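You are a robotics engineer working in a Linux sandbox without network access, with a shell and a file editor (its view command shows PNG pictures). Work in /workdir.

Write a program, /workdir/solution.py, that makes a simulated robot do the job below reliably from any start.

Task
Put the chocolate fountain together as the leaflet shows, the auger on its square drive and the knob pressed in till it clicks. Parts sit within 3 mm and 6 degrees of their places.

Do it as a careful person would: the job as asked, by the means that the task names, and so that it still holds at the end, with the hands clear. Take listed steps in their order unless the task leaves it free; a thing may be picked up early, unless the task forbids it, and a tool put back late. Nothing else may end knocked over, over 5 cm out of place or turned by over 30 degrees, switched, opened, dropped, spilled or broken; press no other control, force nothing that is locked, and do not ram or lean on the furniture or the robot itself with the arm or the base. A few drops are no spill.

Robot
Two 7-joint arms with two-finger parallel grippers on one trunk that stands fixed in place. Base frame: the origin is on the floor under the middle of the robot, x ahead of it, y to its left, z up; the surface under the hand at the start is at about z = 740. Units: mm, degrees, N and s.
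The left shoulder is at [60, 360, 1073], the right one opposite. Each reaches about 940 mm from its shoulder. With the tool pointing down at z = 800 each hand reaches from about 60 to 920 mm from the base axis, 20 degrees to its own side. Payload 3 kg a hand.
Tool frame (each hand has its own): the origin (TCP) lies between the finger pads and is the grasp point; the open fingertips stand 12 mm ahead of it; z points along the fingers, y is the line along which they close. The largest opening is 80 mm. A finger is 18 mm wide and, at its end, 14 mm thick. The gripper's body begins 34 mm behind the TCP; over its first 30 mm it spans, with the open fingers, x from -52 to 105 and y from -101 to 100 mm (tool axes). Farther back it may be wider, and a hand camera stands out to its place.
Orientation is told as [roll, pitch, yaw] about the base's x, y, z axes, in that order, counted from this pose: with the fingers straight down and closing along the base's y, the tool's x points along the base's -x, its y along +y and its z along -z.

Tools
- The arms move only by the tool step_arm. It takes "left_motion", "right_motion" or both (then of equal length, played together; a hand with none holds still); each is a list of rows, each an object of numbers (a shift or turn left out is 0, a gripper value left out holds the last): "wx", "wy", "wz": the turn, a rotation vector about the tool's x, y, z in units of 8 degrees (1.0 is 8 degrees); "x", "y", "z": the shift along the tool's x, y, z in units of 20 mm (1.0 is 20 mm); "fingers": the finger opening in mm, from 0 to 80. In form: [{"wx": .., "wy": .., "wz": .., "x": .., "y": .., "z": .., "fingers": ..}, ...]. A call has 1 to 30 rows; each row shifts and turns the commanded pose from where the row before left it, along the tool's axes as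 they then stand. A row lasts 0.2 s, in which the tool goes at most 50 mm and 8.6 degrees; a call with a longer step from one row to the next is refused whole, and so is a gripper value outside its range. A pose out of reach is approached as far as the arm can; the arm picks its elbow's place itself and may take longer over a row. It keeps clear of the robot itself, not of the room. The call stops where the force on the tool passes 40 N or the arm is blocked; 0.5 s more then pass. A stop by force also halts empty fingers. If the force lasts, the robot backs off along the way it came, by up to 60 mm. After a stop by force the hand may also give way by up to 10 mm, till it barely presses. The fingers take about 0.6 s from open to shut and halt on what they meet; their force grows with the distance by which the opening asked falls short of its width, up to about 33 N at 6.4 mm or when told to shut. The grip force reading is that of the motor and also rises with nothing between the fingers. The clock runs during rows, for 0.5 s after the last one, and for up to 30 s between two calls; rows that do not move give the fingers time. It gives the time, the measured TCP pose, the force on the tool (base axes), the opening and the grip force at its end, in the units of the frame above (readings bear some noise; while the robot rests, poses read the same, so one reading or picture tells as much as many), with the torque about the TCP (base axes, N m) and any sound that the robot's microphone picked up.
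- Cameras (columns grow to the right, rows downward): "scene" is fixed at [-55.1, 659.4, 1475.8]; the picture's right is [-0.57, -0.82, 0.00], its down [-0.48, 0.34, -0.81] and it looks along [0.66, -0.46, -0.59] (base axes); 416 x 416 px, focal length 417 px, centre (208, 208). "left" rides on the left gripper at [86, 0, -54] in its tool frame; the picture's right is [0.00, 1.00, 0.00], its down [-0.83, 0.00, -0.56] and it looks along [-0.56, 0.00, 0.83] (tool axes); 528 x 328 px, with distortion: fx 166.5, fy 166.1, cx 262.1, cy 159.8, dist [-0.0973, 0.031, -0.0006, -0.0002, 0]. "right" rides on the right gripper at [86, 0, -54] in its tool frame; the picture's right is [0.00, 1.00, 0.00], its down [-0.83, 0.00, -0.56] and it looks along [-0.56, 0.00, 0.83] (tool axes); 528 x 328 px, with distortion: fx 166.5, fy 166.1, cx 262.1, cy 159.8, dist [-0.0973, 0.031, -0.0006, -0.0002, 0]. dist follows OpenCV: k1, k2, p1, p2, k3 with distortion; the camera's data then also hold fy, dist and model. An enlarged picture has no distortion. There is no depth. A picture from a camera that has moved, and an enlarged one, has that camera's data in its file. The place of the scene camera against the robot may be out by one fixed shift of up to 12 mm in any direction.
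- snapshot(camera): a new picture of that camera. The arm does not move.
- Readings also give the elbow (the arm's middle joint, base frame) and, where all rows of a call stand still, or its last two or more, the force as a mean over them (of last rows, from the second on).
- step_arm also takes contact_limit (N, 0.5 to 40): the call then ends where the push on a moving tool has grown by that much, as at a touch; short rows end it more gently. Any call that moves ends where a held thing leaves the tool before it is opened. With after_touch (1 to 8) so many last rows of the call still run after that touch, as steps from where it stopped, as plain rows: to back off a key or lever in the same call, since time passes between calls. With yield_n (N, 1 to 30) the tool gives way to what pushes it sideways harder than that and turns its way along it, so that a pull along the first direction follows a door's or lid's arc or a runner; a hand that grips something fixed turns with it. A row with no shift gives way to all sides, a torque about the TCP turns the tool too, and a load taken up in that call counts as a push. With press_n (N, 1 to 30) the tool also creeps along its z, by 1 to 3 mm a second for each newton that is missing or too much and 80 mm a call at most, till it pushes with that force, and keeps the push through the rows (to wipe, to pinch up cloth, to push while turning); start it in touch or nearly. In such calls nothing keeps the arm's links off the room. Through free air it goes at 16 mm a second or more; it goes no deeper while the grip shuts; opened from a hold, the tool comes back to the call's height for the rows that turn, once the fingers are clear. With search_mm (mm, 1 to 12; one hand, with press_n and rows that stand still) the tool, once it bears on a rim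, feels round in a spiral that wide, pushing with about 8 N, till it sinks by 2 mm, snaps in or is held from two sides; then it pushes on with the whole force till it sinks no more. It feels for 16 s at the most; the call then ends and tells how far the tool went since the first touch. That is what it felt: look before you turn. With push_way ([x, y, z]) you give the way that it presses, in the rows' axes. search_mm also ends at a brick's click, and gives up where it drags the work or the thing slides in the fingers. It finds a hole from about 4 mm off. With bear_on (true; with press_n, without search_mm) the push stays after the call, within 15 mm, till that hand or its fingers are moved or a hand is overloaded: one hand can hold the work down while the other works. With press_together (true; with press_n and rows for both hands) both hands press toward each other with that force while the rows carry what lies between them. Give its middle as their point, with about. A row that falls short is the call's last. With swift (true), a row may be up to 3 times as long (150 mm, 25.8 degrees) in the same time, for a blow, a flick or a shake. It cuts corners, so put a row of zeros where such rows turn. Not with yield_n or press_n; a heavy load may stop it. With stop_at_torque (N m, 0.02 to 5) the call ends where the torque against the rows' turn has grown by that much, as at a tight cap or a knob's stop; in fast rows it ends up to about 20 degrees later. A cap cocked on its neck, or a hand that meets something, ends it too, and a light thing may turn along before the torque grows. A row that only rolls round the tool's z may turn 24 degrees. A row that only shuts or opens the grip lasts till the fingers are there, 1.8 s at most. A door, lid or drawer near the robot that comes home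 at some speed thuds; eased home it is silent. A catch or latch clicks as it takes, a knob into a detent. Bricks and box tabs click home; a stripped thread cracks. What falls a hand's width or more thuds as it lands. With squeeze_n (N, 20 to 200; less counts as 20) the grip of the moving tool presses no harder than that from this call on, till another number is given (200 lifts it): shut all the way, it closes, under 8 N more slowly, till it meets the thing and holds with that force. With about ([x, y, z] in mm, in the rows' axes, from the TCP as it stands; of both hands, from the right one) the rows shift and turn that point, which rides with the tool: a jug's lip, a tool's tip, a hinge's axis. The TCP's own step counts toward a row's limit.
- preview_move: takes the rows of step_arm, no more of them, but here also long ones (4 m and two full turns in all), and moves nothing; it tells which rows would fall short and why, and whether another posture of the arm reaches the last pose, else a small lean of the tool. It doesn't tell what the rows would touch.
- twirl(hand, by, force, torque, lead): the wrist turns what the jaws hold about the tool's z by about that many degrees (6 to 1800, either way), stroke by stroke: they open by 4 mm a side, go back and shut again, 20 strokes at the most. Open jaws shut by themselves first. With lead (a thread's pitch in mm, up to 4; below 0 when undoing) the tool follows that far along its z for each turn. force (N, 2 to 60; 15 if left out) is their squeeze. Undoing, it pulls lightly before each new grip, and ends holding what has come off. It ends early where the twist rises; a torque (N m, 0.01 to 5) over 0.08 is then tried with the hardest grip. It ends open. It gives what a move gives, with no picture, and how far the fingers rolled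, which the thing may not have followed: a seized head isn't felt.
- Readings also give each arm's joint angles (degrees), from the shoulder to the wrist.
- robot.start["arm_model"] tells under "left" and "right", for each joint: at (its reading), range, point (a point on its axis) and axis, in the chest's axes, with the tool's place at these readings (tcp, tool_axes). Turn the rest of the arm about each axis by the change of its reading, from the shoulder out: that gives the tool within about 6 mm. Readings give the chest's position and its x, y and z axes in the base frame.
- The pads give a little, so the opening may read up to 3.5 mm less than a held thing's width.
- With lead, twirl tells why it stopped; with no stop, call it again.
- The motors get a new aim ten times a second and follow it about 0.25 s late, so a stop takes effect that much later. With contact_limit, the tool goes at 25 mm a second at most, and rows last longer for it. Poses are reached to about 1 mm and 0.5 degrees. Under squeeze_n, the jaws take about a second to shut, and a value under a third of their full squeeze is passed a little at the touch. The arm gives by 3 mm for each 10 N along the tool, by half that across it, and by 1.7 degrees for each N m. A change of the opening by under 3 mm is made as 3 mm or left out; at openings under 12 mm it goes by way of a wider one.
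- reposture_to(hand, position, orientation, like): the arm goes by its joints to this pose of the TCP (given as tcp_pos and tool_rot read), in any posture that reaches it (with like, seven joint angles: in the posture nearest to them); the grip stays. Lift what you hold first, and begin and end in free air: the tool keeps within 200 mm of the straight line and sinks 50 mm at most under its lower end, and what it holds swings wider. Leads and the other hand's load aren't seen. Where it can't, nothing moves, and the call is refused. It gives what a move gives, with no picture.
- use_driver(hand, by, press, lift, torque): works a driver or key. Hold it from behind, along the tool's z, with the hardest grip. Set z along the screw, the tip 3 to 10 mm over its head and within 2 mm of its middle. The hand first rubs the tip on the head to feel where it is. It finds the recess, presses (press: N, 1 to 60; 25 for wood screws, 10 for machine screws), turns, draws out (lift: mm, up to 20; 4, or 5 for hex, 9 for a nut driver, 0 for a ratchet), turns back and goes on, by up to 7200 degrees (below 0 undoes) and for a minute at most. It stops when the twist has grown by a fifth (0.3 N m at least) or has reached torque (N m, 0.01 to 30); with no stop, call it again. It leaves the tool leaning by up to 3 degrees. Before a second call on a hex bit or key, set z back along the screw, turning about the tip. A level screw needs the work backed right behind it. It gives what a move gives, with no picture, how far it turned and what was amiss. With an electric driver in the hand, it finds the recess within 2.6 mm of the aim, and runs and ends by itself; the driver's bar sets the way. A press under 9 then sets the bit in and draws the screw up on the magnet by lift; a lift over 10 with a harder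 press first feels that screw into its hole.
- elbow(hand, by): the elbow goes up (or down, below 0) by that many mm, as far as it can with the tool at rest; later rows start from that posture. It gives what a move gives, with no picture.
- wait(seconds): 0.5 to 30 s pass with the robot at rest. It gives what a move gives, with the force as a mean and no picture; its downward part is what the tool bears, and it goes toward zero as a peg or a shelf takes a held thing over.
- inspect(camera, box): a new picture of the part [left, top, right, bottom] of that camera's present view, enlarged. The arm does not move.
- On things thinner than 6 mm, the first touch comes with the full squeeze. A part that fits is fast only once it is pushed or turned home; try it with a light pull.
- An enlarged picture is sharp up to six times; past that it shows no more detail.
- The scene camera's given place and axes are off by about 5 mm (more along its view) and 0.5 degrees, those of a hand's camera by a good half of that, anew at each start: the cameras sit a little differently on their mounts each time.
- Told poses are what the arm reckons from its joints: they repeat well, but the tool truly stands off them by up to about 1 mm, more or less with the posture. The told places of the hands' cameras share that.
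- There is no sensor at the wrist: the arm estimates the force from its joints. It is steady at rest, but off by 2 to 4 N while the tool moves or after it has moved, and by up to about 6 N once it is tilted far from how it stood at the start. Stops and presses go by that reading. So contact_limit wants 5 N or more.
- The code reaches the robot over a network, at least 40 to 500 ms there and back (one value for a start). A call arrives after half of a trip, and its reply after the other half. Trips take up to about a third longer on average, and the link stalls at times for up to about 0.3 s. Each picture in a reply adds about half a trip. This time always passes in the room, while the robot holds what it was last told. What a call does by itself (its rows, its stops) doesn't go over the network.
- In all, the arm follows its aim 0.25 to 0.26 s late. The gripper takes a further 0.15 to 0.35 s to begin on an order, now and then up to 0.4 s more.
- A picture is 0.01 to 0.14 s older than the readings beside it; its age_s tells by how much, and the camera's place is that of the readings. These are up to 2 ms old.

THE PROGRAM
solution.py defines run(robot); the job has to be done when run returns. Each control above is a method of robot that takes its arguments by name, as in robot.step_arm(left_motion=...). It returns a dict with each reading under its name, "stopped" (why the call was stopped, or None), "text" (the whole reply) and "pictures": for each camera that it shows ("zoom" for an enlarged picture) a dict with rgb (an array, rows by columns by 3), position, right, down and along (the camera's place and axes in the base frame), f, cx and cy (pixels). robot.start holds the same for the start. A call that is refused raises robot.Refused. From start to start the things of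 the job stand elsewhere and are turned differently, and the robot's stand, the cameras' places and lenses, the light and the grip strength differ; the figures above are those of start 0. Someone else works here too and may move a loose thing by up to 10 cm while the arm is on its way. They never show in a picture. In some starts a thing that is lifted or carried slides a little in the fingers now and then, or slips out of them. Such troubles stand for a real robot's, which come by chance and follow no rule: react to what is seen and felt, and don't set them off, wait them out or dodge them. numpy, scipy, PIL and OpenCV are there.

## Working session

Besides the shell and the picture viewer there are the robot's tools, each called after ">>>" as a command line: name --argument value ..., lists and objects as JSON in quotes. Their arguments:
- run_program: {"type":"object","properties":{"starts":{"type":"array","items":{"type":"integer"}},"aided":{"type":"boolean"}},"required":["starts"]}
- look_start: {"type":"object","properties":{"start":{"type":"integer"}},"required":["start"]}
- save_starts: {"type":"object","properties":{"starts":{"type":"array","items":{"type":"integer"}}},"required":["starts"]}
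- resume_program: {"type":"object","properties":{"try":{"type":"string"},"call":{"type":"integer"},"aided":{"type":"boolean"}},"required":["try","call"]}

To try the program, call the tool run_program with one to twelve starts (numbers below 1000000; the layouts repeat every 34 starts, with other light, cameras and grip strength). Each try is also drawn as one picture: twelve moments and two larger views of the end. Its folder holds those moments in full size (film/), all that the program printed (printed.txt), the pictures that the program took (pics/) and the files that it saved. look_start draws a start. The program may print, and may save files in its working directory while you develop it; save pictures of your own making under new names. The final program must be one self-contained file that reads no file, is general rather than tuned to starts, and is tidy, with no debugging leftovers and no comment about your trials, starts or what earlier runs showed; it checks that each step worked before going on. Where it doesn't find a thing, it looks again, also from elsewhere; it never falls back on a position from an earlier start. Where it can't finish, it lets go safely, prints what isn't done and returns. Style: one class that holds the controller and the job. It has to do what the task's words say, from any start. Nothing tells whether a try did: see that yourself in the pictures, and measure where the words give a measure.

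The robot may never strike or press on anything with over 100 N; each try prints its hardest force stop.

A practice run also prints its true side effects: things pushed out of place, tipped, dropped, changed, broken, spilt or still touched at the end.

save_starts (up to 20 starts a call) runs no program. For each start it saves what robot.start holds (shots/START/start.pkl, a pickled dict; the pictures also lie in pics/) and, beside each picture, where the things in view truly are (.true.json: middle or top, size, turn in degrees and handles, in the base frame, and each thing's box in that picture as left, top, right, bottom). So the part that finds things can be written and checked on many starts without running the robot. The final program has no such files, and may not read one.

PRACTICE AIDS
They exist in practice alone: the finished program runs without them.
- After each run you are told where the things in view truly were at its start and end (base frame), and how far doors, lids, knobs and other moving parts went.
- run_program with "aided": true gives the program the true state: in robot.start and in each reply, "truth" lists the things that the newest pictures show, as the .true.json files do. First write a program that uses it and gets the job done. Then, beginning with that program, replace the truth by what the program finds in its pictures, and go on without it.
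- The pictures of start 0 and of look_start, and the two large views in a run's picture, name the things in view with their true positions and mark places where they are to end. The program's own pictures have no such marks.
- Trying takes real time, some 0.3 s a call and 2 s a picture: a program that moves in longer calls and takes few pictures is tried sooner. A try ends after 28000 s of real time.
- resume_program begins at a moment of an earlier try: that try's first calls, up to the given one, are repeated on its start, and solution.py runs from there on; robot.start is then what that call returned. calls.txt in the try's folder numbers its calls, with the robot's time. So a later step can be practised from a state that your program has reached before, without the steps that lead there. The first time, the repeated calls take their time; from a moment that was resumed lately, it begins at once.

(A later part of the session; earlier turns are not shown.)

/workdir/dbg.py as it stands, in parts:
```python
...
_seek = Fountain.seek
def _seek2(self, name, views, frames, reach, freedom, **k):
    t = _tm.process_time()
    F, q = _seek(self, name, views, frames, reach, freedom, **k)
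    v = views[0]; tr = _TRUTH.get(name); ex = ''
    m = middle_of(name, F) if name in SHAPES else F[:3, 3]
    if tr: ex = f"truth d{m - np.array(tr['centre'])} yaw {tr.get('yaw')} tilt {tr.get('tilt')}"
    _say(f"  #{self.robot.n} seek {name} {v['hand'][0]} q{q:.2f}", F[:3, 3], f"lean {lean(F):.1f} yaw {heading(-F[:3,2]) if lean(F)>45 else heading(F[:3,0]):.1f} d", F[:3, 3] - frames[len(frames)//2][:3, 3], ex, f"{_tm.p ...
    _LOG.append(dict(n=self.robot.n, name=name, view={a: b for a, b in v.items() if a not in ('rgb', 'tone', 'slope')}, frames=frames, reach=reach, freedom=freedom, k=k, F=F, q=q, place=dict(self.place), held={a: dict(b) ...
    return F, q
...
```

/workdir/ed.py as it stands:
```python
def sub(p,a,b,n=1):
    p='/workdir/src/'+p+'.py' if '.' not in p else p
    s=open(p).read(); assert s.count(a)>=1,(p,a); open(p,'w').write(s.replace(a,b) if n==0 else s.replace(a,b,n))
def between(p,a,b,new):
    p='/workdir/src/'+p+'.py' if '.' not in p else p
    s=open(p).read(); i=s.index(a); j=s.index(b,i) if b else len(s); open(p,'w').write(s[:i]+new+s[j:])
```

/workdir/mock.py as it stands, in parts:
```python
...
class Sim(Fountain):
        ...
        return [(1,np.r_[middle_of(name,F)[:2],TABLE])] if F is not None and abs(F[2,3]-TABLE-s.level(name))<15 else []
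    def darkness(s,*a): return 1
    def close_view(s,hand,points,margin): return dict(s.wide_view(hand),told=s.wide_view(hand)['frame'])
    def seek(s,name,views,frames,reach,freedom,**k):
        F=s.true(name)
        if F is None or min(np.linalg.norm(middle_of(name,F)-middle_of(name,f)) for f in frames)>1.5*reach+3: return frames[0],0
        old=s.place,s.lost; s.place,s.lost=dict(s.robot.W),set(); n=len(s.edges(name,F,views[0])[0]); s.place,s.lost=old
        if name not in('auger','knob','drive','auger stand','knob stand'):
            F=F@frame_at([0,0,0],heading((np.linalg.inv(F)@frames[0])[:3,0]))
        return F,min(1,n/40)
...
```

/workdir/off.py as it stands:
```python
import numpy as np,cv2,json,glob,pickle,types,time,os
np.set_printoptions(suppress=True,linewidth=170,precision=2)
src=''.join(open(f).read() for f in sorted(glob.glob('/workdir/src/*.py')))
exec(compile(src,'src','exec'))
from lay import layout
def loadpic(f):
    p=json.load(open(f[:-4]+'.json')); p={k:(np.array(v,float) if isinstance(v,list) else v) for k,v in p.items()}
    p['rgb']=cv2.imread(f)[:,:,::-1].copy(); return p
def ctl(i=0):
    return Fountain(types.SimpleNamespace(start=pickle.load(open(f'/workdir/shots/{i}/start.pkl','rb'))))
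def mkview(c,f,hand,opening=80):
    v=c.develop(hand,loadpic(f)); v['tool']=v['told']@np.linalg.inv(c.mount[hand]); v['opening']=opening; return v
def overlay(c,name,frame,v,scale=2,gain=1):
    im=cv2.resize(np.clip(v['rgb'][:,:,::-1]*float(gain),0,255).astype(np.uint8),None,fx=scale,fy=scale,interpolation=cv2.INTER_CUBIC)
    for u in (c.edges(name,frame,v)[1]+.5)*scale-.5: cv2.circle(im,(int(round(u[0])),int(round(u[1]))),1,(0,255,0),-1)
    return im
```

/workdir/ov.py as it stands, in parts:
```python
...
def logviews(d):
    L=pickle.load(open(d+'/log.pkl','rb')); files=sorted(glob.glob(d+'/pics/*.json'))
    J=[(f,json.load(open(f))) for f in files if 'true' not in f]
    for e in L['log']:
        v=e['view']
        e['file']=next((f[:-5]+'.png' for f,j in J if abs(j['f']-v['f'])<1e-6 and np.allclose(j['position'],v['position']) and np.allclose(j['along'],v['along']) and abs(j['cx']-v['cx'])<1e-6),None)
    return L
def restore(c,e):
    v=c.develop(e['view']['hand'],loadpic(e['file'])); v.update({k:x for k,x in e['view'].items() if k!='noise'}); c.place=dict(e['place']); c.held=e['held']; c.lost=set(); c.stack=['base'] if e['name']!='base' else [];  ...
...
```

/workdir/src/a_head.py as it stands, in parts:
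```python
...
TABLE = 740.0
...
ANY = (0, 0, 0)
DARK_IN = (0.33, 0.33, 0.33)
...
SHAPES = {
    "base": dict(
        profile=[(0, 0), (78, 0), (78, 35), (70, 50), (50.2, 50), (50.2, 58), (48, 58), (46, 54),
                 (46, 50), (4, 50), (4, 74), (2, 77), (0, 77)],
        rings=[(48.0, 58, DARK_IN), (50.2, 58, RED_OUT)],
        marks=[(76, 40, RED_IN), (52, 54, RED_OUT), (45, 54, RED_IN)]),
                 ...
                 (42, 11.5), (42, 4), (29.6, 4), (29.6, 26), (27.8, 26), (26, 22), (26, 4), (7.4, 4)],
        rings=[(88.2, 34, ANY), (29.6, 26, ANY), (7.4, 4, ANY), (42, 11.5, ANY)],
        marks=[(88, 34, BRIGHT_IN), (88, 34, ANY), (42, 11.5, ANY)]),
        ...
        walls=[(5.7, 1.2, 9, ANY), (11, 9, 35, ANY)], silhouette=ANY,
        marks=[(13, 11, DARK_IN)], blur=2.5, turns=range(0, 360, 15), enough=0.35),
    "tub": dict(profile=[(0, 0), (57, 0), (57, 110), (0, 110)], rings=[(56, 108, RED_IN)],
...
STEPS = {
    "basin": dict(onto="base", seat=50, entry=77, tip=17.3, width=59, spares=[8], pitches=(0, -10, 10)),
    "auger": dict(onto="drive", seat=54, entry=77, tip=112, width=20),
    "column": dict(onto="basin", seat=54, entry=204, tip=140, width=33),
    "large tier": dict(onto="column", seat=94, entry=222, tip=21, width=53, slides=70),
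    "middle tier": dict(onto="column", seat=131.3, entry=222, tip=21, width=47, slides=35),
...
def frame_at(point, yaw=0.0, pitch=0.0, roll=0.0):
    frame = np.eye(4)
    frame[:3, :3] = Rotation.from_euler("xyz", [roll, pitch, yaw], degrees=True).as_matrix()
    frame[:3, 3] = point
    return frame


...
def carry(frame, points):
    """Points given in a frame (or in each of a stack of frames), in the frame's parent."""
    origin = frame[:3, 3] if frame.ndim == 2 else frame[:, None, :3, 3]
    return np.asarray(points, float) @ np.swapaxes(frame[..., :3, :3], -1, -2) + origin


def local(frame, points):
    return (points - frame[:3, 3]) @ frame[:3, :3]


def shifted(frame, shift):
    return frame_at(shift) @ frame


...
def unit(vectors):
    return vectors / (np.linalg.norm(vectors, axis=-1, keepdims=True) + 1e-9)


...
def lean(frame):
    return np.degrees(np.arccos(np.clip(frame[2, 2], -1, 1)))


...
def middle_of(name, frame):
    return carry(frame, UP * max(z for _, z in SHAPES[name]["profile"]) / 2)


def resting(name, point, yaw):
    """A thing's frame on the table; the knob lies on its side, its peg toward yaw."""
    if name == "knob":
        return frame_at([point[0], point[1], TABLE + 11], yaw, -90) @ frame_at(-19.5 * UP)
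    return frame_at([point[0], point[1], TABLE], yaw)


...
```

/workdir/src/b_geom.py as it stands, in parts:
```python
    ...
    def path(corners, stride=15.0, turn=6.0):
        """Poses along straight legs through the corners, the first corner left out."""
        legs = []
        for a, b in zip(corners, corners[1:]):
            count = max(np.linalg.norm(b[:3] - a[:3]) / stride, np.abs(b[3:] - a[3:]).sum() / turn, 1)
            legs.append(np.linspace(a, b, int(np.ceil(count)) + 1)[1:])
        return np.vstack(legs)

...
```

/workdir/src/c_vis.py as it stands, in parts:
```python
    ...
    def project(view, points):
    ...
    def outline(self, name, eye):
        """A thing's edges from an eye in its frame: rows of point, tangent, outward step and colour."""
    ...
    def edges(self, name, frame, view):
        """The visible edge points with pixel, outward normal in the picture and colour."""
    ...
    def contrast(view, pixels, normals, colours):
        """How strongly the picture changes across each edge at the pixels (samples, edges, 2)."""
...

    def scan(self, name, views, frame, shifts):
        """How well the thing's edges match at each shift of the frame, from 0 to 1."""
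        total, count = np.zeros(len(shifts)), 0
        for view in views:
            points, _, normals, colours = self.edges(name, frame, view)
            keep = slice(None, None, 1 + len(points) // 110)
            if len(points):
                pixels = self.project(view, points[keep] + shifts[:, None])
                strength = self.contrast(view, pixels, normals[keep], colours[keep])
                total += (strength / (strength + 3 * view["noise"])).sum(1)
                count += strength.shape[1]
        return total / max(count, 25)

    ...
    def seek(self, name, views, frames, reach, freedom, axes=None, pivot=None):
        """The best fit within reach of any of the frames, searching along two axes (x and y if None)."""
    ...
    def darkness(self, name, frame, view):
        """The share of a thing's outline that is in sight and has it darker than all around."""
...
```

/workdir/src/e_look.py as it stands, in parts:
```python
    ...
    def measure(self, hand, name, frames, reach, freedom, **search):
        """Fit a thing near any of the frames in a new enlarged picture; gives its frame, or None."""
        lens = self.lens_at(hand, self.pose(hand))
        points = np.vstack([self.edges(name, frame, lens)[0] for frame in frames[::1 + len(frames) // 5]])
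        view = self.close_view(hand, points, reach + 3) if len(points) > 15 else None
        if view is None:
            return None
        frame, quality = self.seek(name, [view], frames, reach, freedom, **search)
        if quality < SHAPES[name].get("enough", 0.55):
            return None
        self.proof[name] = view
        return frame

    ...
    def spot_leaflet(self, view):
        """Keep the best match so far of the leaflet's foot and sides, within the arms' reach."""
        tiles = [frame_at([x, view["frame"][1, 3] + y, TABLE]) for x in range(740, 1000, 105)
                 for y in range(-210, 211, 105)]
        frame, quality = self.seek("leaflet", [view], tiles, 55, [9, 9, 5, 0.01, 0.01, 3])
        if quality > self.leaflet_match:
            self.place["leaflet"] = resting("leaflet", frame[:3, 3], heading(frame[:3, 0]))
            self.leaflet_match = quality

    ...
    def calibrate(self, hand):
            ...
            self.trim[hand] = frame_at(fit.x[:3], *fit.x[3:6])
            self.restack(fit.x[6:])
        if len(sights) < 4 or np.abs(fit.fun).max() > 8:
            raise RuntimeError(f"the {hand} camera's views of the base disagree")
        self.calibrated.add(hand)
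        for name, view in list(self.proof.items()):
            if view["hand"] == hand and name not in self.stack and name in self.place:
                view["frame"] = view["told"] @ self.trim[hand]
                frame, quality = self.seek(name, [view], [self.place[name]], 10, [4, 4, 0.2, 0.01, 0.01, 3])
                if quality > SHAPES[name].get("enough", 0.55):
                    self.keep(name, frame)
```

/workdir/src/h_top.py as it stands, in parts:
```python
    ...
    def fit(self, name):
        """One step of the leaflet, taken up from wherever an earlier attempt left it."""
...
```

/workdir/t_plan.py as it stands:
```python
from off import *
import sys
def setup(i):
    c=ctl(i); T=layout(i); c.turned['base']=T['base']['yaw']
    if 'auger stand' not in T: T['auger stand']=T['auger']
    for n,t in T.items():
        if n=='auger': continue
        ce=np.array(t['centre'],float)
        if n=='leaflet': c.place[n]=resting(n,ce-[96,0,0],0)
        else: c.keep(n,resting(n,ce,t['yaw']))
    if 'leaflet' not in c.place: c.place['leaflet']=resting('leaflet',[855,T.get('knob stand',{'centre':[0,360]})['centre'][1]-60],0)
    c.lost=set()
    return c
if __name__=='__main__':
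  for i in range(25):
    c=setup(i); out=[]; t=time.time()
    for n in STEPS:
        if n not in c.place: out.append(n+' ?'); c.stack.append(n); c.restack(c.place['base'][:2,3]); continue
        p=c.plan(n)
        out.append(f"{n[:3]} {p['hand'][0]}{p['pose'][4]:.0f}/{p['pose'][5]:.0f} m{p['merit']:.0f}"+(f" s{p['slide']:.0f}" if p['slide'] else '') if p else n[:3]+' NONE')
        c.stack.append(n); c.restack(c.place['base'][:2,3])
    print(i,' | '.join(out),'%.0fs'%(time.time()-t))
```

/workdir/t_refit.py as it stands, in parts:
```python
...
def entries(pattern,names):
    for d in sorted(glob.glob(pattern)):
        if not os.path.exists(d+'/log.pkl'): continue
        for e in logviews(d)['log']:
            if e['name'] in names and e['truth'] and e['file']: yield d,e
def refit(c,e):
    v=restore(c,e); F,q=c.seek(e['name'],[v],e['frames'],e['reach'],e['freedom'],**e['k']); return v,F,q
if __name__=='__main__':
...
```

View /tmp/m.png

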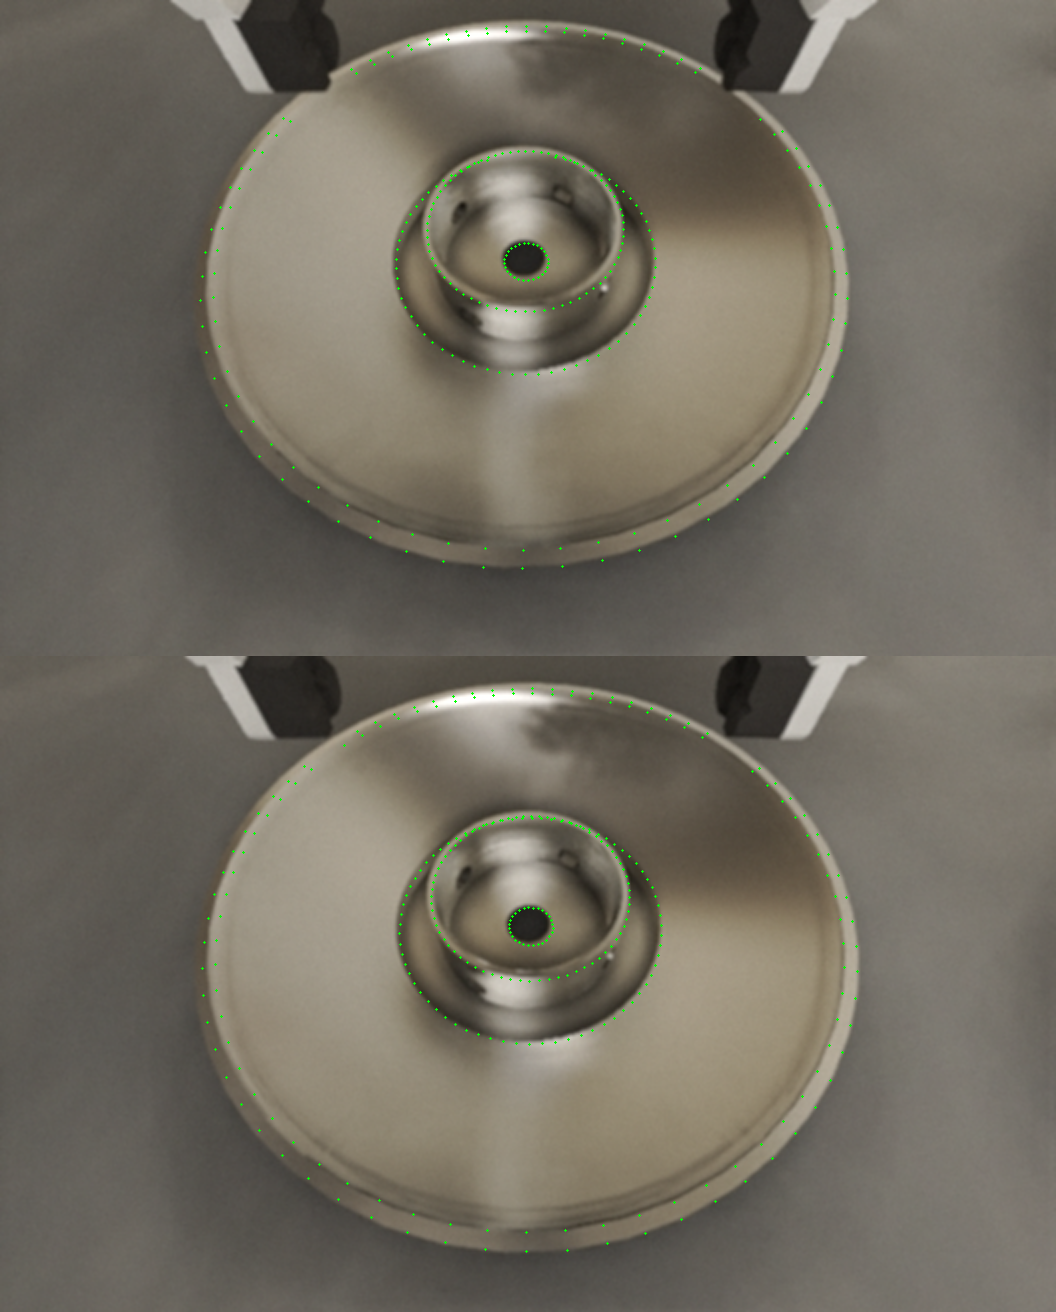

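```bash
cd /workdir && cat > /tmp/a.py <<'E'
import sys; sys.path.insert(0,'/workdir')
from ov import *
c=ctl(0); ims=[]
SHAPES['basin']['rings']=SHAPES['basin']['rings']+[(85.2,34,ANY)]
for d in sorted(glob.glob('runs/016*')+glob.glob('runs/019*')):
  R={}
  for e in logviews(d)['log']:
    n=e['name']
    if n in ('base','basin','large tier','middle tier','small tier','crown','column') and e['truth'] and e['file'] and e['freedom'][2]<5 and not any(h['name']==n for h in e['held'].values()):
        t=e['truth']
        if np.linalg.norm(middle_of(n,e['F'])-t['centre'])>6: continue
        v=restore(c,e); F=e['F']
        ray=unit(F[:3,3]-v['frame'][:3,3])
        G,q=c.seek(n,[v],[shifted(F,k*ray) for k in (-3,0,3)],3,[3,3,3,.01,.01,.01])
        z0=TABLE+(STEPS[n]['seat'] if F[2,3]>780 else 0)
        R.setdefault(v['hand'][0],{}).setdefault(n[:5],[]).append(G[2,3]-z0)
  for h in R: print(d[5:],h,' '.join(f"{n}:{np.median(z):.1f}({len(z)})" for n,z in R[h].items()))
E
python3 /tmp/a.py
```

```text
016_start0 r middl:0.6(3) small:0.1(3) colum:0.6(6) basin:-0.6(1) crown:0.3(2)
016_start0 l basin:0.4(5) crown:-0.4(1) large:0.5(3) base:-0.2(1) colum:0.6(1)
016_start1 r basin:-0.3(4) large:-0.6(1) middl:0.1(2) colum:0.3(7) small:-0.5(1) base:-0.6(1)
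016_start1 l crown:-0.6(1) large:-0.3(3) colum:0.2(1)
016_start2 r large:0.1(3) middl:0.2(3) small:0.4(3) colum:0.7(6) basin:-1.4(1)
016_start2 l basin:0.2(3) crown:0.3(3) base:0.2(2) colum:0.8(1)
016_start3 r large:0.9(4) middl:0.6(3) small:0.2(3) colum:0.8(6) basin:0.7(3) base:0.0(1)
016_start3 l basin:-0.6(1) crown:0.5(3) colum:0.7(1)
016_start4 r large:-0.0(3) middl:-0.2(3) small:0.3(3) colum:0.2(7) basin:-0.6(1) crown:0.4(2)
016_start4 l basin:0.3(3) crown:-0.6(2) base:0.4(1)
016_start6 r large:0.2(3) small:0.4(3) colum:0.8(6) middl:0.3(3) basin:1.9(7) base:1.4(1)
016_start6 l basin:-0.9(2) crown:0.3(3) colum:0.3(1)
019_start16 r crown:-0.6(2) middl:0.4(3) small:-0.4(1) colum:0.7(2)
019_start16 l basin:0.2(4) large:0.4(3) colum:0.7(6) base:0.5(1) small:0.2(2) crown:0.2(3)
019_start6 r large:-0.8(1) small:-2.1(1) colum:0.3(1) middl:-1.5(1) basin:2.1(10) base:1.5(1)
019_start6 l basin:-0.8(1) crown:-0.8(1)
```

```bash
cd /workdir && grep -E 'seek knob ' runs/019_start16/log.txt | cut -c1-175 | tail -32; python3 ov.py runs/019_start16 5 0.6 knob
```

```text
  #248 seek knob l q0.00 [456.9 -72.7 751. ] lean 90.0 yaw -60.0 d [ 38.4 -23.8   0. ] truth d[-264.8 -228.8    0. ] yaw -171.0 tilt 90 0.3s
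  #249 seek knob l q0.00 [481.  251.9 751. ] lean 90.0 yaw -120.0 d [ 24.5 -13.2   0. ] truth d[-221.3   95.8    0. ] yaw -171.0 tilt 90 0.3s
  #253 seek knob r q0.00 [1038.1  102.4  751. ] lean 90.0 yaw 90.0 d [ 9.6 16.2  0. ] truth d[326.1 -90.1   0. ] yaw -171.0 tilt 90 0.3s
  #257 seek knob l q0.00 [462.9 102.9 751. ] lean 90.0 yaw -150.0 d [ 14.4 -22.5   0. ] truth d[-232.2  -60.4    0. ] yaw -171.0 tilt 90 0.3s
  #258 seek knob l q0.66 [693.5 171.6 751. ] lean 90.0 yaw -169.7 d [ 9.  -1.8  0. ] truth d[0.6 2.1 0. ] yaw -171.0 tilt 90 0.7s
  #262 seek knob l q0.92 [693.  170.8 751. ] lean 90.0 yaw -170.6 d [-0.2 -4.2 -0. ] truth d[ 0.2  1.  -0. ] yaw -171.0 tilt 90 0.9s
  #264 seek knob l q0.34 [744.1 181.8 751. ] lean 90.0 yaw 13.9 d [31.6  4.5  0. ] truth d[13.2  4.1  0. ] yaw -171.0 tilt 90 1.1s
  #265 seek knob l q0.00 [456.6 -80.3 751. ] lean 90.0 yaw -60.0 d [ 42.1 -21.6   0. ] truth d[-265.1 -236.4    0. ] yaw -171.0 tilt 90 0.2s
  #266 seek knob l q0.00 [480.  265.1 751. ] lean 90.0 yaw 90.0 d [31.5  3.9  0. ] truth d[-232.    72.6    0. ] yaw -171.0 tilt 90 0.2s
  #270 seek knob r q0.00 [ 868.4 -321.5  751. ] lean 90.0 yaw -90.0 d [ 21.9 -29.    0. ] truth d[ 156.4 -475.     0. ] yaw -171.0 tilt 90 0.2s
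  #271 seek knob r q0.00 [ 972.2 -323.7  751. ] lean 90.0 yaw -0.0 d [ 23.7 -15.3   0. ] truth d[ 240.7 -496.7    0. ] yaw -171.0 tilt 90 0.1s
  #275 seek knob l q0.00 [515.4  95.5 751. ] lean 90.0 yaw 45.0 d [46.9  9.9  0. ] truth d[-210.4  -91.3    0. ] yaw -171.0 tilt 90 0.3s
  #276 seek knob l q0.00 [459.8 113.1 751. ] lean 90.0 yaw -150.0 d [ 13.3 -22.4   0. ] truth d[-235.3  -50.1    0. ] yaw -171.0 tilt 90 0.3s
  #277 seek knob l q0.00 [502.5 111.6 751. ] lean 90.0 yaw 30.0 d [50. -2.  0.] truth d[-226.3  -71.1    0. ] yaw -171.0 tilt 90 0.3s
  #278 seek knob l q0.00 [492.7 162.3 751. ] lean 90.0 yaw -15.0 d [44.2  2.7  0. ] truth d[-238.2   -5.6    0. ] yaw -171.0 tilt 90 0.3s
  #281 seek knob r q0.54 [ 993.1 -482.1  751. ] lean 90.0 yaw 79.3 d [20.6  5.8 -0. ] truth d[ 277.5 -674.2   -0. ] yaw -171.0 tilt 90 0.4s
  #282 seek knob r q0.38 [ 943.2 -675.2  751. ] lean 90.0 yaw -0.2 d [ 44.7 -13.4  -0. ] truth d[ 211.7 -848.1   -0. ] yaw -171.0 tilt 90 0.3s
  #283 seek knob r q0.75 [ 855.3 -581.6  751. ] lean 90.0 yaw 50.9 d [40.8 20.3 -0. ] truth d[ 131.  -769.7   -0. ] yaw -171.0 tilt 90 0.3s
  #286 seek knob l q0.00 [1071.1  644.   751. ] lean 90.0 yaw -45.0 d [ 24.6 -20.8   0. ] truth d[345.3 484.8   0. ] yaw -171.0 tilt 90 0.2s
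  #287 seek knob l q0.70 [693.2 171.7 751. ] lean 90.0 yaw -171.2 d [ 6.7 -3.  -0. ] truth d[ 0.5  1.7 -0. ] yaw -171.0 tilt 90 0.6s
  #291 seek knob l q0.50 [693.1 170.7 751. ] lean 90.0 yaw -168.2 d [ 0.1 -4.  -0. ] truth d[ 0.2  1.7 -0. ] yaw -171.0 tilt 90 1.0s
  #293 seek knob l q0.37 [743.9 181.6 751. ] lean 90.0 yaw 13.2 d [31.4  3.1  0. ] truth d[12.9  4.1  0. ] yaw -171.0 tilt 90 1.3s
  #295 seek knob l q0.39 [744.6 182.9 751. ] lean 90.0 yaw 15.5 d [39.1  5.8 -0. ] truth d[13.8  4.7 -0. ] yaw -171.0 tilt 90 0.8s
  #311 seek knob r q0.39 [ 548.4 -119.4  751. ] lean 90.0 yaw -177.0 d [ 7.6  0.4 -0. ] truth d[-8.1  0.7 -0. ] yaw 93.0 tilt 90 0.7s
  #313 seek knob r q0.00 [ 602.8 -172.4  751. ] lean 90.0 yaw 75.0 d [30.3  9.3  0. ] truth d[ 21.7 -72.2   0. ] yaw 93.0 tilt 90 0.3s
  #314 seek knob r q0.00 [602.4 -66.4 751. ] lean 90.0 yaw -75.0 d [35.9 -8.7  0. ] truth d[21.3 71.5  0. ] yaw 93.0 tilt 90 0.3s
  #315 seek knob r q0.84 [ 595.3 -116.8  751. ] lean 90.0 yaw 2.9 d [46.8  0.9 -0. ] truth d[-0.2  1.2 -0. ] yaw 93.0 tilt 90 1.1s
  #319 seek knob l q0.64 [ 595.5 -117.9  751. ] lean 90.0 yaw 2.4 d [39.2 -0.1 -0. ] truth d[ 0.   0.3 -0. ] yaw 93.0 tilt 90 0.7s
  #325 seek knob l q0.85 [ 595.7 -117.5  788.6] lean 89.7 yaw 2.2 d [ 0.4 -0.1 -1.4] truth d[ 0.2  0.7 -1.3] yaw 89.0 tilt 90 0.3s
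  #330 seek knob l q0.89 [ 560.7  144.4 1001.9] lean 1.4 yaw 105.6 d [0.1 1.4 0.3] truth d[0.4 0.8 0.4] yaw 110.0 tilt 1 0.4s
  #337 seek knob l q0.92 [559.9 142.6 958. ] lean 0.9 yaw 105.1 d [-0.4 -0.4  1. ] truth d[-0.1 -0.7 -0.5] yaw 108.0 tilt 0 0.1s
  #349 seek knob l q0.94 [560.5 143.3 956.6] lean 0.8 yaw 105.1 d [ 0.2  0.3 -0.4] truth d[ 0.4 -0.  -0.9] yaw 108.0 tilt 0 0.1s
```

View /tmp/m.png

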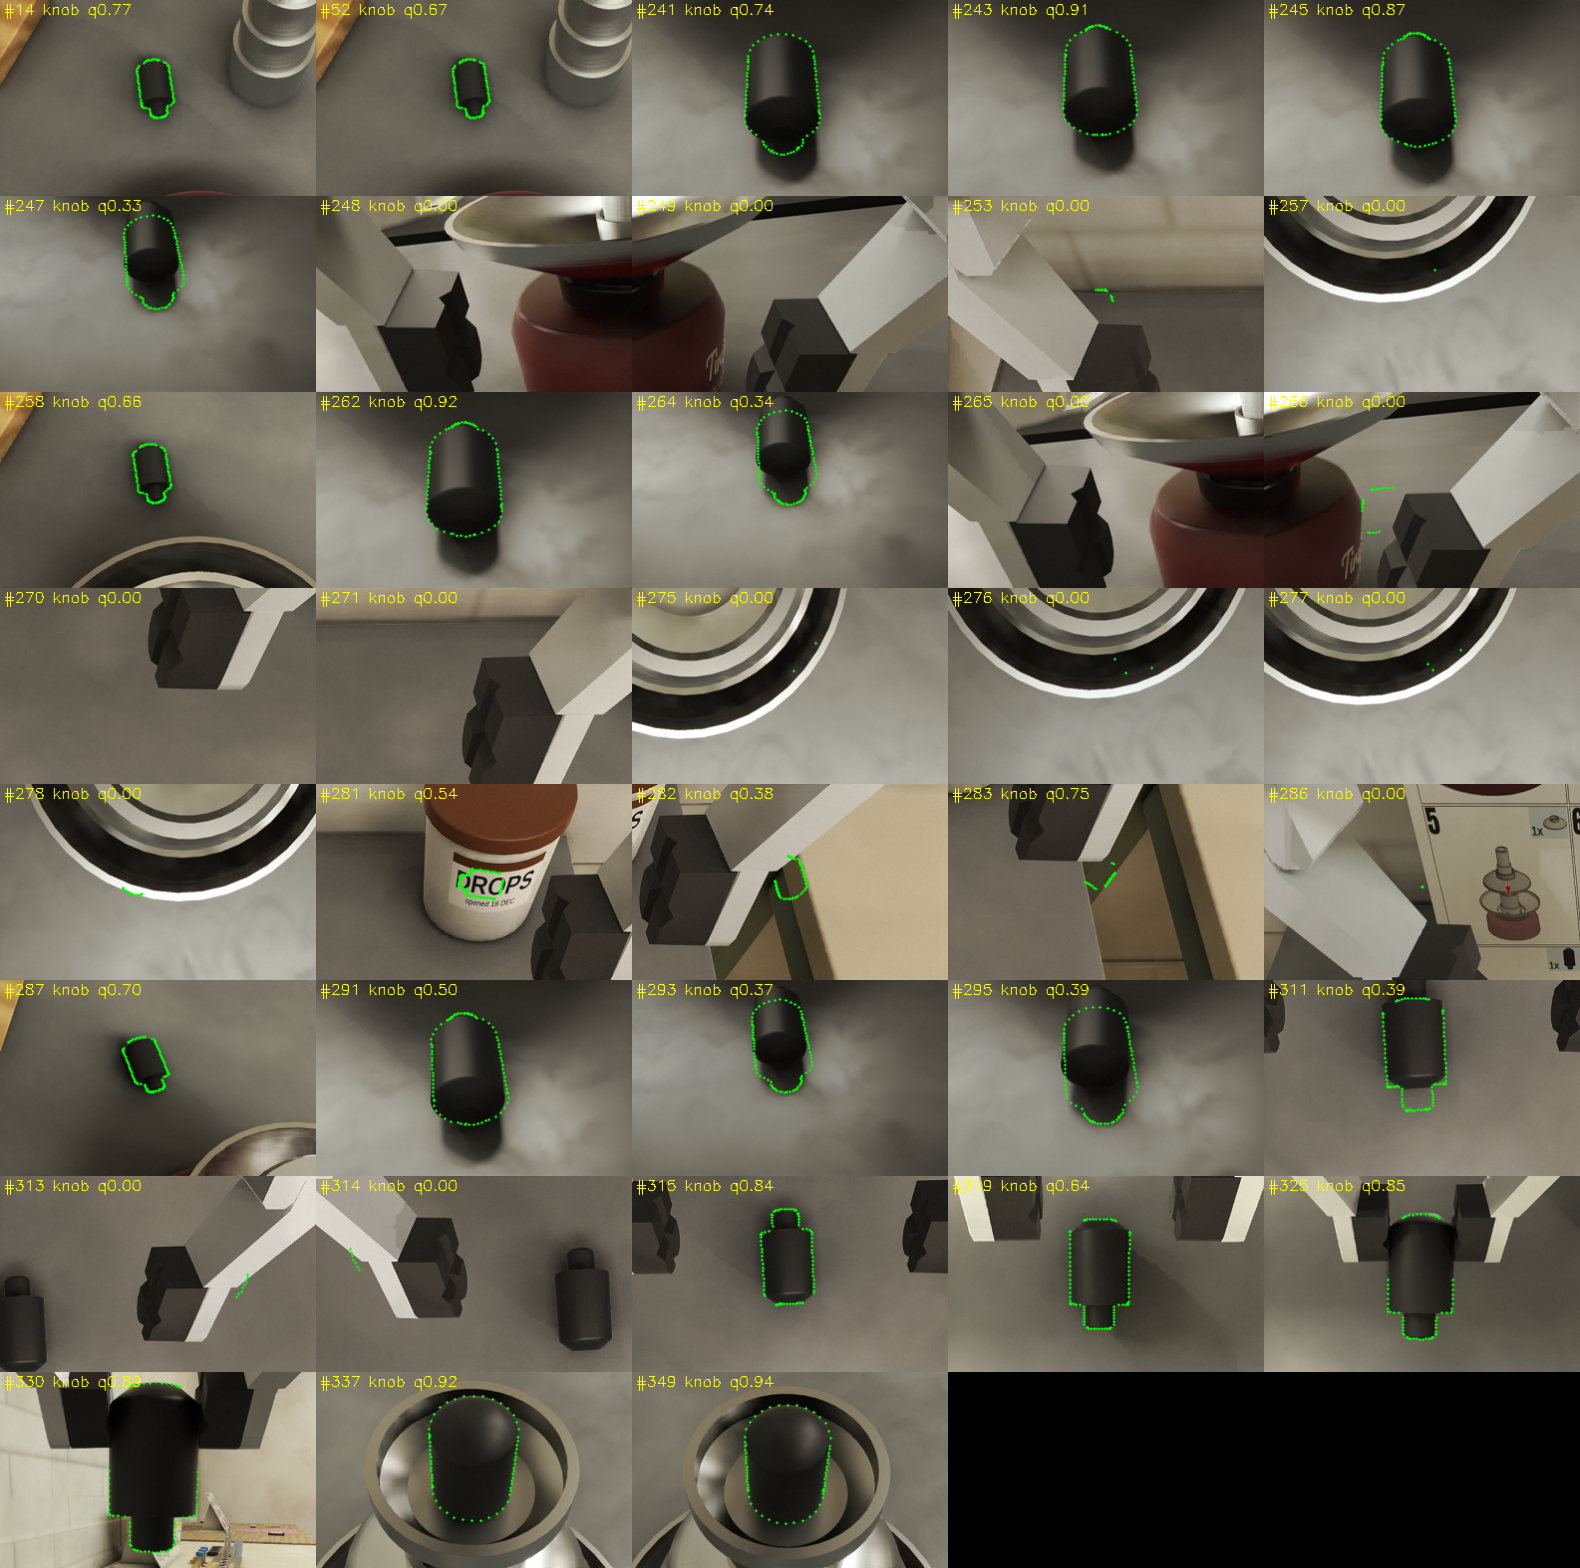

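```bash
cd /workdir && cat > t_knob3.py <<'E'
from t_refit import *
import sys
E=[]
for d,e in entries('runs/0[01][0-9]*',['knob']):
    t=e['truth']
    if t.get('tilt',0)<80 or any(h['name']=='knob' for h in e['held'].values()) or len(e['frames'])<5 or t['centre'][2]>760: continue
    m=middle_of('knob',e['frames'][0])
    E.append((d,e,m,np.abs(m-t['centre'])[:2].max()<e['reach']+1))
print(len(E),sum(x[3] for x in E))
base=dict(SHAPES['knob']); c=ctl(0)
def test(label,neg=False,**ch):
    SHAPES['knob']=dict(base,**ch); out=[]; Q=[]; t0=time.time(); N=[]
    for d,e,m,pos in E:
        if not pos and not neg: continue
        v=restore(c,e); frames=[resting('knob',m,y) for y in SHAPES['knob']['turns']]
        F,q=c.seek('knob',[v],frames,e['reach'],e['freedom']); dk=c.darkness('knob',F,v)
        err=np.linalg.norm((middle_of('knob',F)-e['truth']['centre'])[:2])
        if pos:
            Q.append((q,dk,err))
            if err>(3 if e['freedom'][2]<1 else 6) or q<.55 or dk<.65: out.append(f"{d[5:8]}_{d.split('start')[1]}#{e['n']} q{q:.2f} d{dk:.2f} e{err:.1f}")
        elif q>.3 and dk>.4: N.append(f"{d[5:8]}_{d.split('start')[1]}#{e['n']} q{q:.2f} d{dk:.2f}")
    Q=np.array(Q); print(label,Q.mean(0),f'{time.time()-t0:.0f}s',', '.join(out),'NEG',N,flush=True)
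if __name__=='__main__':
    test('old')
    test('t6',turns=range(0,360,6))
    test('dark',silhouette=DARK_IN)
    test('dark t6',silhouette=DARK_IN,turns=range(0,360,6))
E
OMP_NUM_THREADS=1 python3 t_knob3.py
```

```text
112 36
old [0.74 0.86 1.95] 17s 016_1#20 q0.41 d0.93 e2.6, 016_3#15 q0.64 d1.00 e6.7, 016_6#245 q0.76 d0.43 e0.6, 016_6#249 q0.75 d0.45 e0.5, 016_6#258 q0.82 d0.59 e0.5, 016_6#267 q0.62 d0.57 e0.7, 019_16#241 q0.74 d0.91 e5.0, 019_16#245 q0.87 d0.59 e1.3, 019_16#262 q0.92 d0.58 e1.0, 019_16#291 q0.50 d0.58 e1.7 NEG []
t6 [0.76 0.85 1.91] 33s 016_3#15 q0.64 d1.00 e6.7, 016_6#245 q0.75 d0.43 e0.5, 016_6#249 q0.80 d0.45 e0.6, 016_6#258 q0.82 d0.59 e0.5, 016_6#267 q0.64 d0.59 e0.8, 019_16#241 q0.89 d0.60 e1.5, 019_16#245 q0.87 d0.59 e1.3, 019_16#262 q0.93 d0.58 e1.0, 019_16#291 q0.92 d0.58 e1.4 NEG []
dark [0.63 0.88 2.63] 15s 010_2#17 q0.53 d1.00 e3.1, 016_1#20 q0.53 d0.91 e2.8, 016_2#17 q0.54 d1.00 e3.2, 016_3#15 q0.55 d1.00 e6.5, 016_4#13 q0.49 d1.00 e4.6, 016_6#21 q0.55 d0.61 e5.9, 016_6#245 q0.39 d0.57 e1.2, 016_6#249 q0.38 d0.47 e0.6, 016_6#258 q0.82 d0.59 e0.5, 016_6#267 q0.39 d0.59 e3.9, 016_6#271 q0.49 d0.88 e0.7, 019_16#241 q0.74 d0.91 e5.0, 019_16#245 q0.78 d0.91 e5.2, 019_16#262 q0.74 d0.91 e5.2, 019_16#287 q0.33 d0.97 e2.8, 019_16#291 q0.77 d0.58 e1.3, 019_6#22 q0.49 d0.60 e8.3 NEG []
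dark t6 [0.66 0.88 2.33] 30s 016_3#15 q0.55 d1.00 e6.5, 016_4#13 q0.50 d0.99 e4.9, 016_6#21 q0.57 d0.61 e4.3, 016_6#245 q0.52 d0.41 e0.7, 016_6#249 q0.38 d0.65 e1.8, 016_6#258 q0.82 d0.59 e0.5, 016_6#267 q0.30 d0.71 e2.5, 019_16#241 q0.75 d0.91 e5.0, 019_16#245 q0.77 d0.91 e5.2, 019_16#262 q0.75 d0.58 e1.0, 019_16#287 q0.48 d0.99 e1.8, 019_16#291 q0.77 d0.58 e1.3 NEG []
```

```bash
cd /workdir && cp -r src /tmp/src_019 && python3 - <<'E'
from ed import *
sub('a_head','rings=[(88.2, 34, ANY), (29.6, 26, ANY)','rings=[(88.2, 34, ANY), (85.2, 34, ANY), (29.6, 26, ANY)')
sub('a_head','turns=range(0, 360, 15), enough=0.35)','turns=range(0, 360, 6))')
between('c_vis','    def scan(','    def darkness(','''    def scan(self, name, view, frame, shifts):
        """How well the thing's edges match at each shift of the frame, from 0 to 1."""
        points, _, normals, colours = self.edges(name, frame, view)
        if not len(points):
            return np.zeros(len(shifts))
        keep = slice(None, None, 1 + len(points) // 110)
        pixels = self.project(view, points[keep] + shifts[:, None])
        strength = self.contrast(view, pixels, normals[keep], colours[keep])
        return (strength / (strength + 3 * view["noise"])).sum(1) / max(strength.shape[1], 25)

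    def refine(self, name, view, frame, freedom, pivot=None):
        """Draw the frame onto the edges; gives it with the share of edge points that were met.

        freedom is how far it may be off, along and about the axes of the frame pivot.
        """
        pivot = frame_at(frame[:3, 3]) if pivot is None else pivot
        first, change, prior = frame, np.zeros(6), np.diag(1 / np.square(freedom))
        for window in (5.0, 3.5, 2.5, 2.5, 2.5):
            points, pixels, normals, colours = self.edges(name, frame, view)
            if len(points) < 12:
                return first, 0.0
            pull = np.stack([((self.project(view, points + 0.1 * axis) - pixels) * normals).sum(1) * 10
                             for axis in pivot[:3, :3].T], 1)
            scale = max(1.0, 0.25 * float(np.median(np.linalg.norm(pull, axis=1))))
            steps = np.linspace(-window, window, 41)
            strength = self.contrast(view, pixels + scale * steps[:, None, None] * normals, normals, colours)
            peak = (strength >= np.roll(strength, 1, 0)) & (strength > np.roll(strength, -1, 0))
            peak[[0, -1]] = False
            worth = peak * strength * np.exp(-(steps[:, None] / window) ** 2)
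            found = worth.max(0) > view["noise"]
            if found.sum() < 12:
                return first, 0.0
            misses = steps[worth.argmax(0)][found]
            slopes = np.hstack([pull, np.radians(np.cross(local(pivot, points), pull))])[found] / scale
            step = np.zeros(6)
            for _ in range(6):
                weight = 40 / len(misses) / (1 + ((misses - slopes @ step) / (0.3 * window)) ** 2) ** 2
                step = np.linalg.solve(slopes.T @ (weight[:, None] * slopes) + prior,
                                       slopes.T @ (weight * misses) - prior @ change)
            change += step
            frame = pivot @ frame_at(change[:3], *change[:2:-1]) @ np.linalg.inv(pivot) @ first
        return frame, (np.abs(misses) < 1.1).sum() / max(len(points), 40)

    def seek(self, name, view, frames, reach, freedom, axes=None, pivot=None):
        """The best fit within reach of any of the frames, searching along two axes (x and y if None)."""
        def merit(fit):
            return 0.3 * fit[1] + self.scan(name, view, fit[0], np.zeros((1, 3)))[0]

        eye, axes = view["frame"][:3, 3], np.eye(3)[:2] if axes is None else axes
        ray = carry(frames[0], self.outline(name, local(frames[0], eye))[:, :3].mean(0)) - eye
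        stride = max(2.2 * np.linalg.norm(ray) / view["f"], reach / 28)
        line = np.arange(-(reach // stride), reach // stride + 1) * stride
        shifts = np.array(list(itertools.product(line, line))) @ axes
        scores = np.array([self.scan(name, view, frame, shifts) for frame in frames])
        starts = [shifted(frames[k], shifts[scores[k].argmax()]) for k in np.argsort(-scores.max(1))[:6]]
        fits = [self.refine(name, view, frame, freedom, pivot) for frame in starts + [frames[len(frames) // 2]]]
        if freedom[2] > 1:
            best = max(fits, key=merit)[0]
            fits += [self.refine(name, view, shifted(best, depth * unit(ray)), freedom, pivot) for depth in (-4, -2, 2, 4)]
        return max(fits, key=merit)

''')
sub('e_look','self.seek(name, [view], frames','self.seek(name, view, frames')
sub('e_look','self.seek("leaflet", [view]','self.seek("leaflet", view')
sub('e_look','self.seek(name, [view], [self','self.seek(name, view, [self')
sub('dbg.py','def _seek2(self, name, views,','def _seek2(self, name, v,')
sub('dbg.py','_seek(self, name, views,','_seek(self, name, v,')
sub('dbg.py','v = views[0]; tr','tr')
sub('mock.py','def seek(s,name,views,','def seek(s,name,view,'); sub('mock.py','views[0]','view')
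sub('t_refit.py',"c.seek(e['name'],[v],","c.seek(e['name'],v,")
sub('t_knob3.py',"c.seek('knob',[v],","c.seek('knob',v,")
E
cat > t_all.py <<'E'
# refit all logged calibrated views, with changed freedoms; summary by name/kind
from t_refit import *
from multiprocessing import Pool
import sys
def job(a):
    d,zf=a; c=ctl(0); out=[]
    for _,e in entries(d,[n for n in SHAPES if 'stand' not in n and n not in('drive','tub')]):
        n=e['name']; t=e['truth']
        if e['freedom'][2]>=5 or t.get('n',e['n'])<e['n']-1: continue
        if min(np.linalg.norm(middle_of(n,f)-t['centre']) for f in e['frames'])>min(14,1.3*e['reach']+4): continue
        fr=list(e['freedom']); frames=e['frames']
        if fr[2]<.5 and n!='auger': fr[2]=zf
        if n=='knob' and len(frames)==24: frames=[resting(n,middle_of(n,frames[0]),y) for y in SHAPES[n]['turns']]
        v=restore(c,e); F,q=c.seek(n,v,frames,e['reach'],fr,**e['k']); err=middle_of(n,F)-t['centre']
        kind='H' if any(h['name']==n for h in e['held'].values()) else 'C' if F[2,3]>780 else 'T'
        out.append((n,kind,q,np.hypot(*err[:2]),err[2],abs(lean(F)-t.get('tilt',0)),f"{d[5:8]}_{d.split('start')[1]}#{e['n']}"))
    return out
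if __name__=='__main__':
    D=sorted(sum([glob.glob('runs/'+p+'*') for p in sys.argv[1].split(',')],[]))
    for zf in map(float,sys.argv[2:]):
        R=sum(Pool(2).map(job,[(d,zf) for d in D]),[]); print('zf',zf)
        for n in SHAPES:
            s=''
            for k in 'THC':
                A=np.array([r[2:6] for r in R if r[:2]==(n,k)])
                if len(A): s+=f" | {k}{len(A)} q{A[:,0].mean():.2f}/{A[:,0].min():.2f} xy{A[:,1].mean():.2f}/{A[:,1].max():.1f} z{A[:,2].mean():.1f}/{abs(A[:,2]).max():.1f} l{A[:,3].max():.1f}"
            bad=[f"{r[6]}{r[1]} q{r[2]:.2f} e{r[3]:.1f}" for r in R if r[0]==n and (r[3]>2.3 or r[2]<SHAPES[n].get('enough',.55)+.04)]
            if s: print(n[:6],s,*bad[:6])
E
time OMP_NUM_THREADS=1 python3 t_all.py 016,019 0.2 1.2
```

```text
zf 0.2
base  | T9 q0.91/0.86 xy1.29/2.8 z0.5/0.6 l0.0 016_0#84T q0.89 e2.8
basin  | T25 q0.76/0.45 xy1.06/3.3 z0.0/0.1 l0.0 | H19 q0.85/0.73 xy0.75/1.6 z0.9/2.6 l0.5 | C21 q0.89/0.82 xy1.05/2.0 z0.9/2.0 l0.4 016_6#58T q0.46 e0.8 016_6#72T q0.57 e1.4 016_6#74T q0.45 e1.2 016_6#76T q0.47 e1.0 016_6#84T q0.45 e0.5 019_6#59T q0.46 e0.6
auger  | T7 q0.67/0.57 xy1.07/1.9 z0.0/0.1 l0.0 | H14 q0.74/0.64 xy1.80/4.1 z1.0/2.0 l2.0 | C7 q0.76/0.74 xy2.03/3.1 z2.5/3.3 l1.0 016_1#84H q0.76 e4.1 016_1#96C q0.77 e2.4 016_3#98C q0.78 e3.1 016_6#117H q0.70 e2.5 016_6#122H q0.73 e2.7 016_6#128C q0.79 e2.9
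column  | T15 q0.77/0.61 xy0.74/1.7 z0.0/0.0 l0.0 | H14 q0.75/0.66 xy0.91/1.5 z0.9/1.8 l0.8 | C37 q0.81/0.53 xy0.98/2.3 z0.1/0.7 l0.5 016_1#185C q0.53 e0.8 019_16#204C q0.85 e2.3
large   | T15 q0.87/0.79 xy0.87/1.5 z0.0/0.1 l0.0 | H14 q0.90/0.81 xy0.94/1.9 z0.8/1.4 l0.5 | C10 q0.64/0.41 xy1.09/1.8 z0.4/1.5 l0.5 016_1#190C q0.46 e1.8 016_1#203C q0.41 e1.2
middle  | T15 q0.93/0.87 xy1.02/2.2 z0.0/0.2 l0.0 | H19 q0.88/0.57 xy2.07/19.8 z0.5/1.1 l0.9 | C6 q0.76/0.72 xy0.86/1.3 z0.1/0.5 l0.6 016_1#177H q0.57 e19.8 016_1#183H q0.66 e4.9
small   | T14 q0.92/0.89 xy0.87/2.1 z0.0/0.1 l0.0 | H12 q0.90/0.83 xy0.98/1.9 z0.9/1.6 l0.7 | C6 q0.80/0.72 xy0.81/1.2 z0.3/0.5 l0.3
crown  | T15 q0.91/0.82 xy1.10/2.5 z0.5/0.7 l0.0 | H15 q0.86/0.76 xy1.03/3.2 z0.4/1.1 l0.5 | C8 q0.92/0.88 xy0.80/1.1 z0.7/1.1 l0.3 019_16#38T q0.82 e2.5 019_16#195T q0.88 e2.4 019_16#201H q0.87 e3.2
knob  | T26 q0.75/0.54 xy1.39/5.5 z-0.0/0.1 l0.0 | H9 q0.91/0.85 xy1.29/1.8 z-0.3/1.3 l1.9 | C4 q0.95/0.94 xy0.68/1.0 z-0.7/1.0 l1.5 016_3#37T q0.54 e1.3 016_4#222T q0.58 e1.6 019_16#295T q0.84 e5.5
zf 1.2
base  | T9 q0.93/0.87 xy1.19/2.7 z1.4/2.1 l0.0 016_0#84T q0.89 e2.7
basin  | T25 q0.90/0.80 xy1.06/2.0 z0.4/2.1 l0.0 | H19 q0.85/0.73 xy0.75/1.6 z0.9/2.6 l0.5 | C21 q0.89/0.85 xy1.03/2.0 z0.6/2.0 l0.4
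auger  | T7 q0.67/0.57 xy1.07/1.9 z0.0/0.1 l0.0 | H14 q0.74/0.64 xy1.80/4.1 z1.0/2.0 l2.0 | C7 q0.76/0.74 xy2.03/3.1 z2.5/3.3 l1.0 016_1#84H q0.76 e4.1 016_1#96C q0.77 e2.4 016_3#98C q0.78 e3.1 016_6#117H q0.70 e2.5 016_6#122H q0.73 e2.7 016_6#128C q0.79 e2.9
column  | T15 q0.79/0.68 xy0.98/1.5 z0.8/1.7 l0.0 | H14 q0.75/0.66 xy0.91/1.5 z0.9/1.8 l0.8 | C37 q0.83/0.53 xy1.03/2.3 z0.4/1.4 l0.5 016_1#185C q0.53 e0.8 019_16#204C q0.90 e2.3
large   | T15 q0.88/0.79 xy0.97/1.6 z-0.5/2.0 l0.0 | H14 q0.90/0.81 xy0.94/1.9 z0.8/1.4 l0.5 | C10 q0.65/0.46 xy1.20/2.3 z0.1/2.5 l0.5 016_1#190C q0.46 e1.7 016_1#203C q0.47 e2.3
middle  | T15 q0.94/0.89 xy1.09/2.5 z-0.1/2.9 l0.0 | H19 q0.88/0.57 xy2.07/19.8 z0.5/1.1 l0.9 | C6 q0.76/0.72 xy0.86/1.3 z0.1/0.5 l0.6 016_1#177H q0.57 e19.8 016_1#183H q0.66 e4.9 016_2#48T q0.92 e2.5 019_6#40T q0.91 e2.4
small   | T14 q0.93/0.89 xy1.38/3.4 z-1.0/3.3 l0.0 | H12 q0.90/0.83 xy0.98/1.9 z0.9/1.6 l0.7 | C6 q0.80/0.72 xy0.81/1.2 z0.3/0.5 l0.3 016_2#48T q0.89 e2.8 016_3#37T q0.95 e3.4 019_6#40T q0.95 e2.6
crown  | T15 q0.91/0.82 xy1.28/2.6 z0.2/1.9 l0.0 | H15 q0.86/0.76 xy1.03/3.2 z0.4/1.1 l0.5 | C8 q0.92/0.88 xy0.82/1.1 z0.7/1.1 l0.3 016_6#53T q0.93 e2.6 019_16#38T q0.82 e2.5 019_16#195T q0.90 e2.5 019_16#201H q0.87 e3.2
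knob  | T26 q0.82/0.64 xy1.99/5.2 z-1.9/4.2 l0.0 | H9 q0.91/0.85 xy1.29/1.8 z-0.3/1.3 l1.9 | C4 q0.95/0.94 xy0.68/1.0 z-0.7/1.0 l1.5 016_0#58T q0.76 e3.6 016_1#52T q0.68 e3.4 016_3#37T q0.64 e2.7 016_6#258T q0.90 e2.8 019_16#52T q0.83 e2.7 019_16#258T q0.75 e3.0
real	1m53.897s
user	3m8.548s
sys	0m3.245s
```

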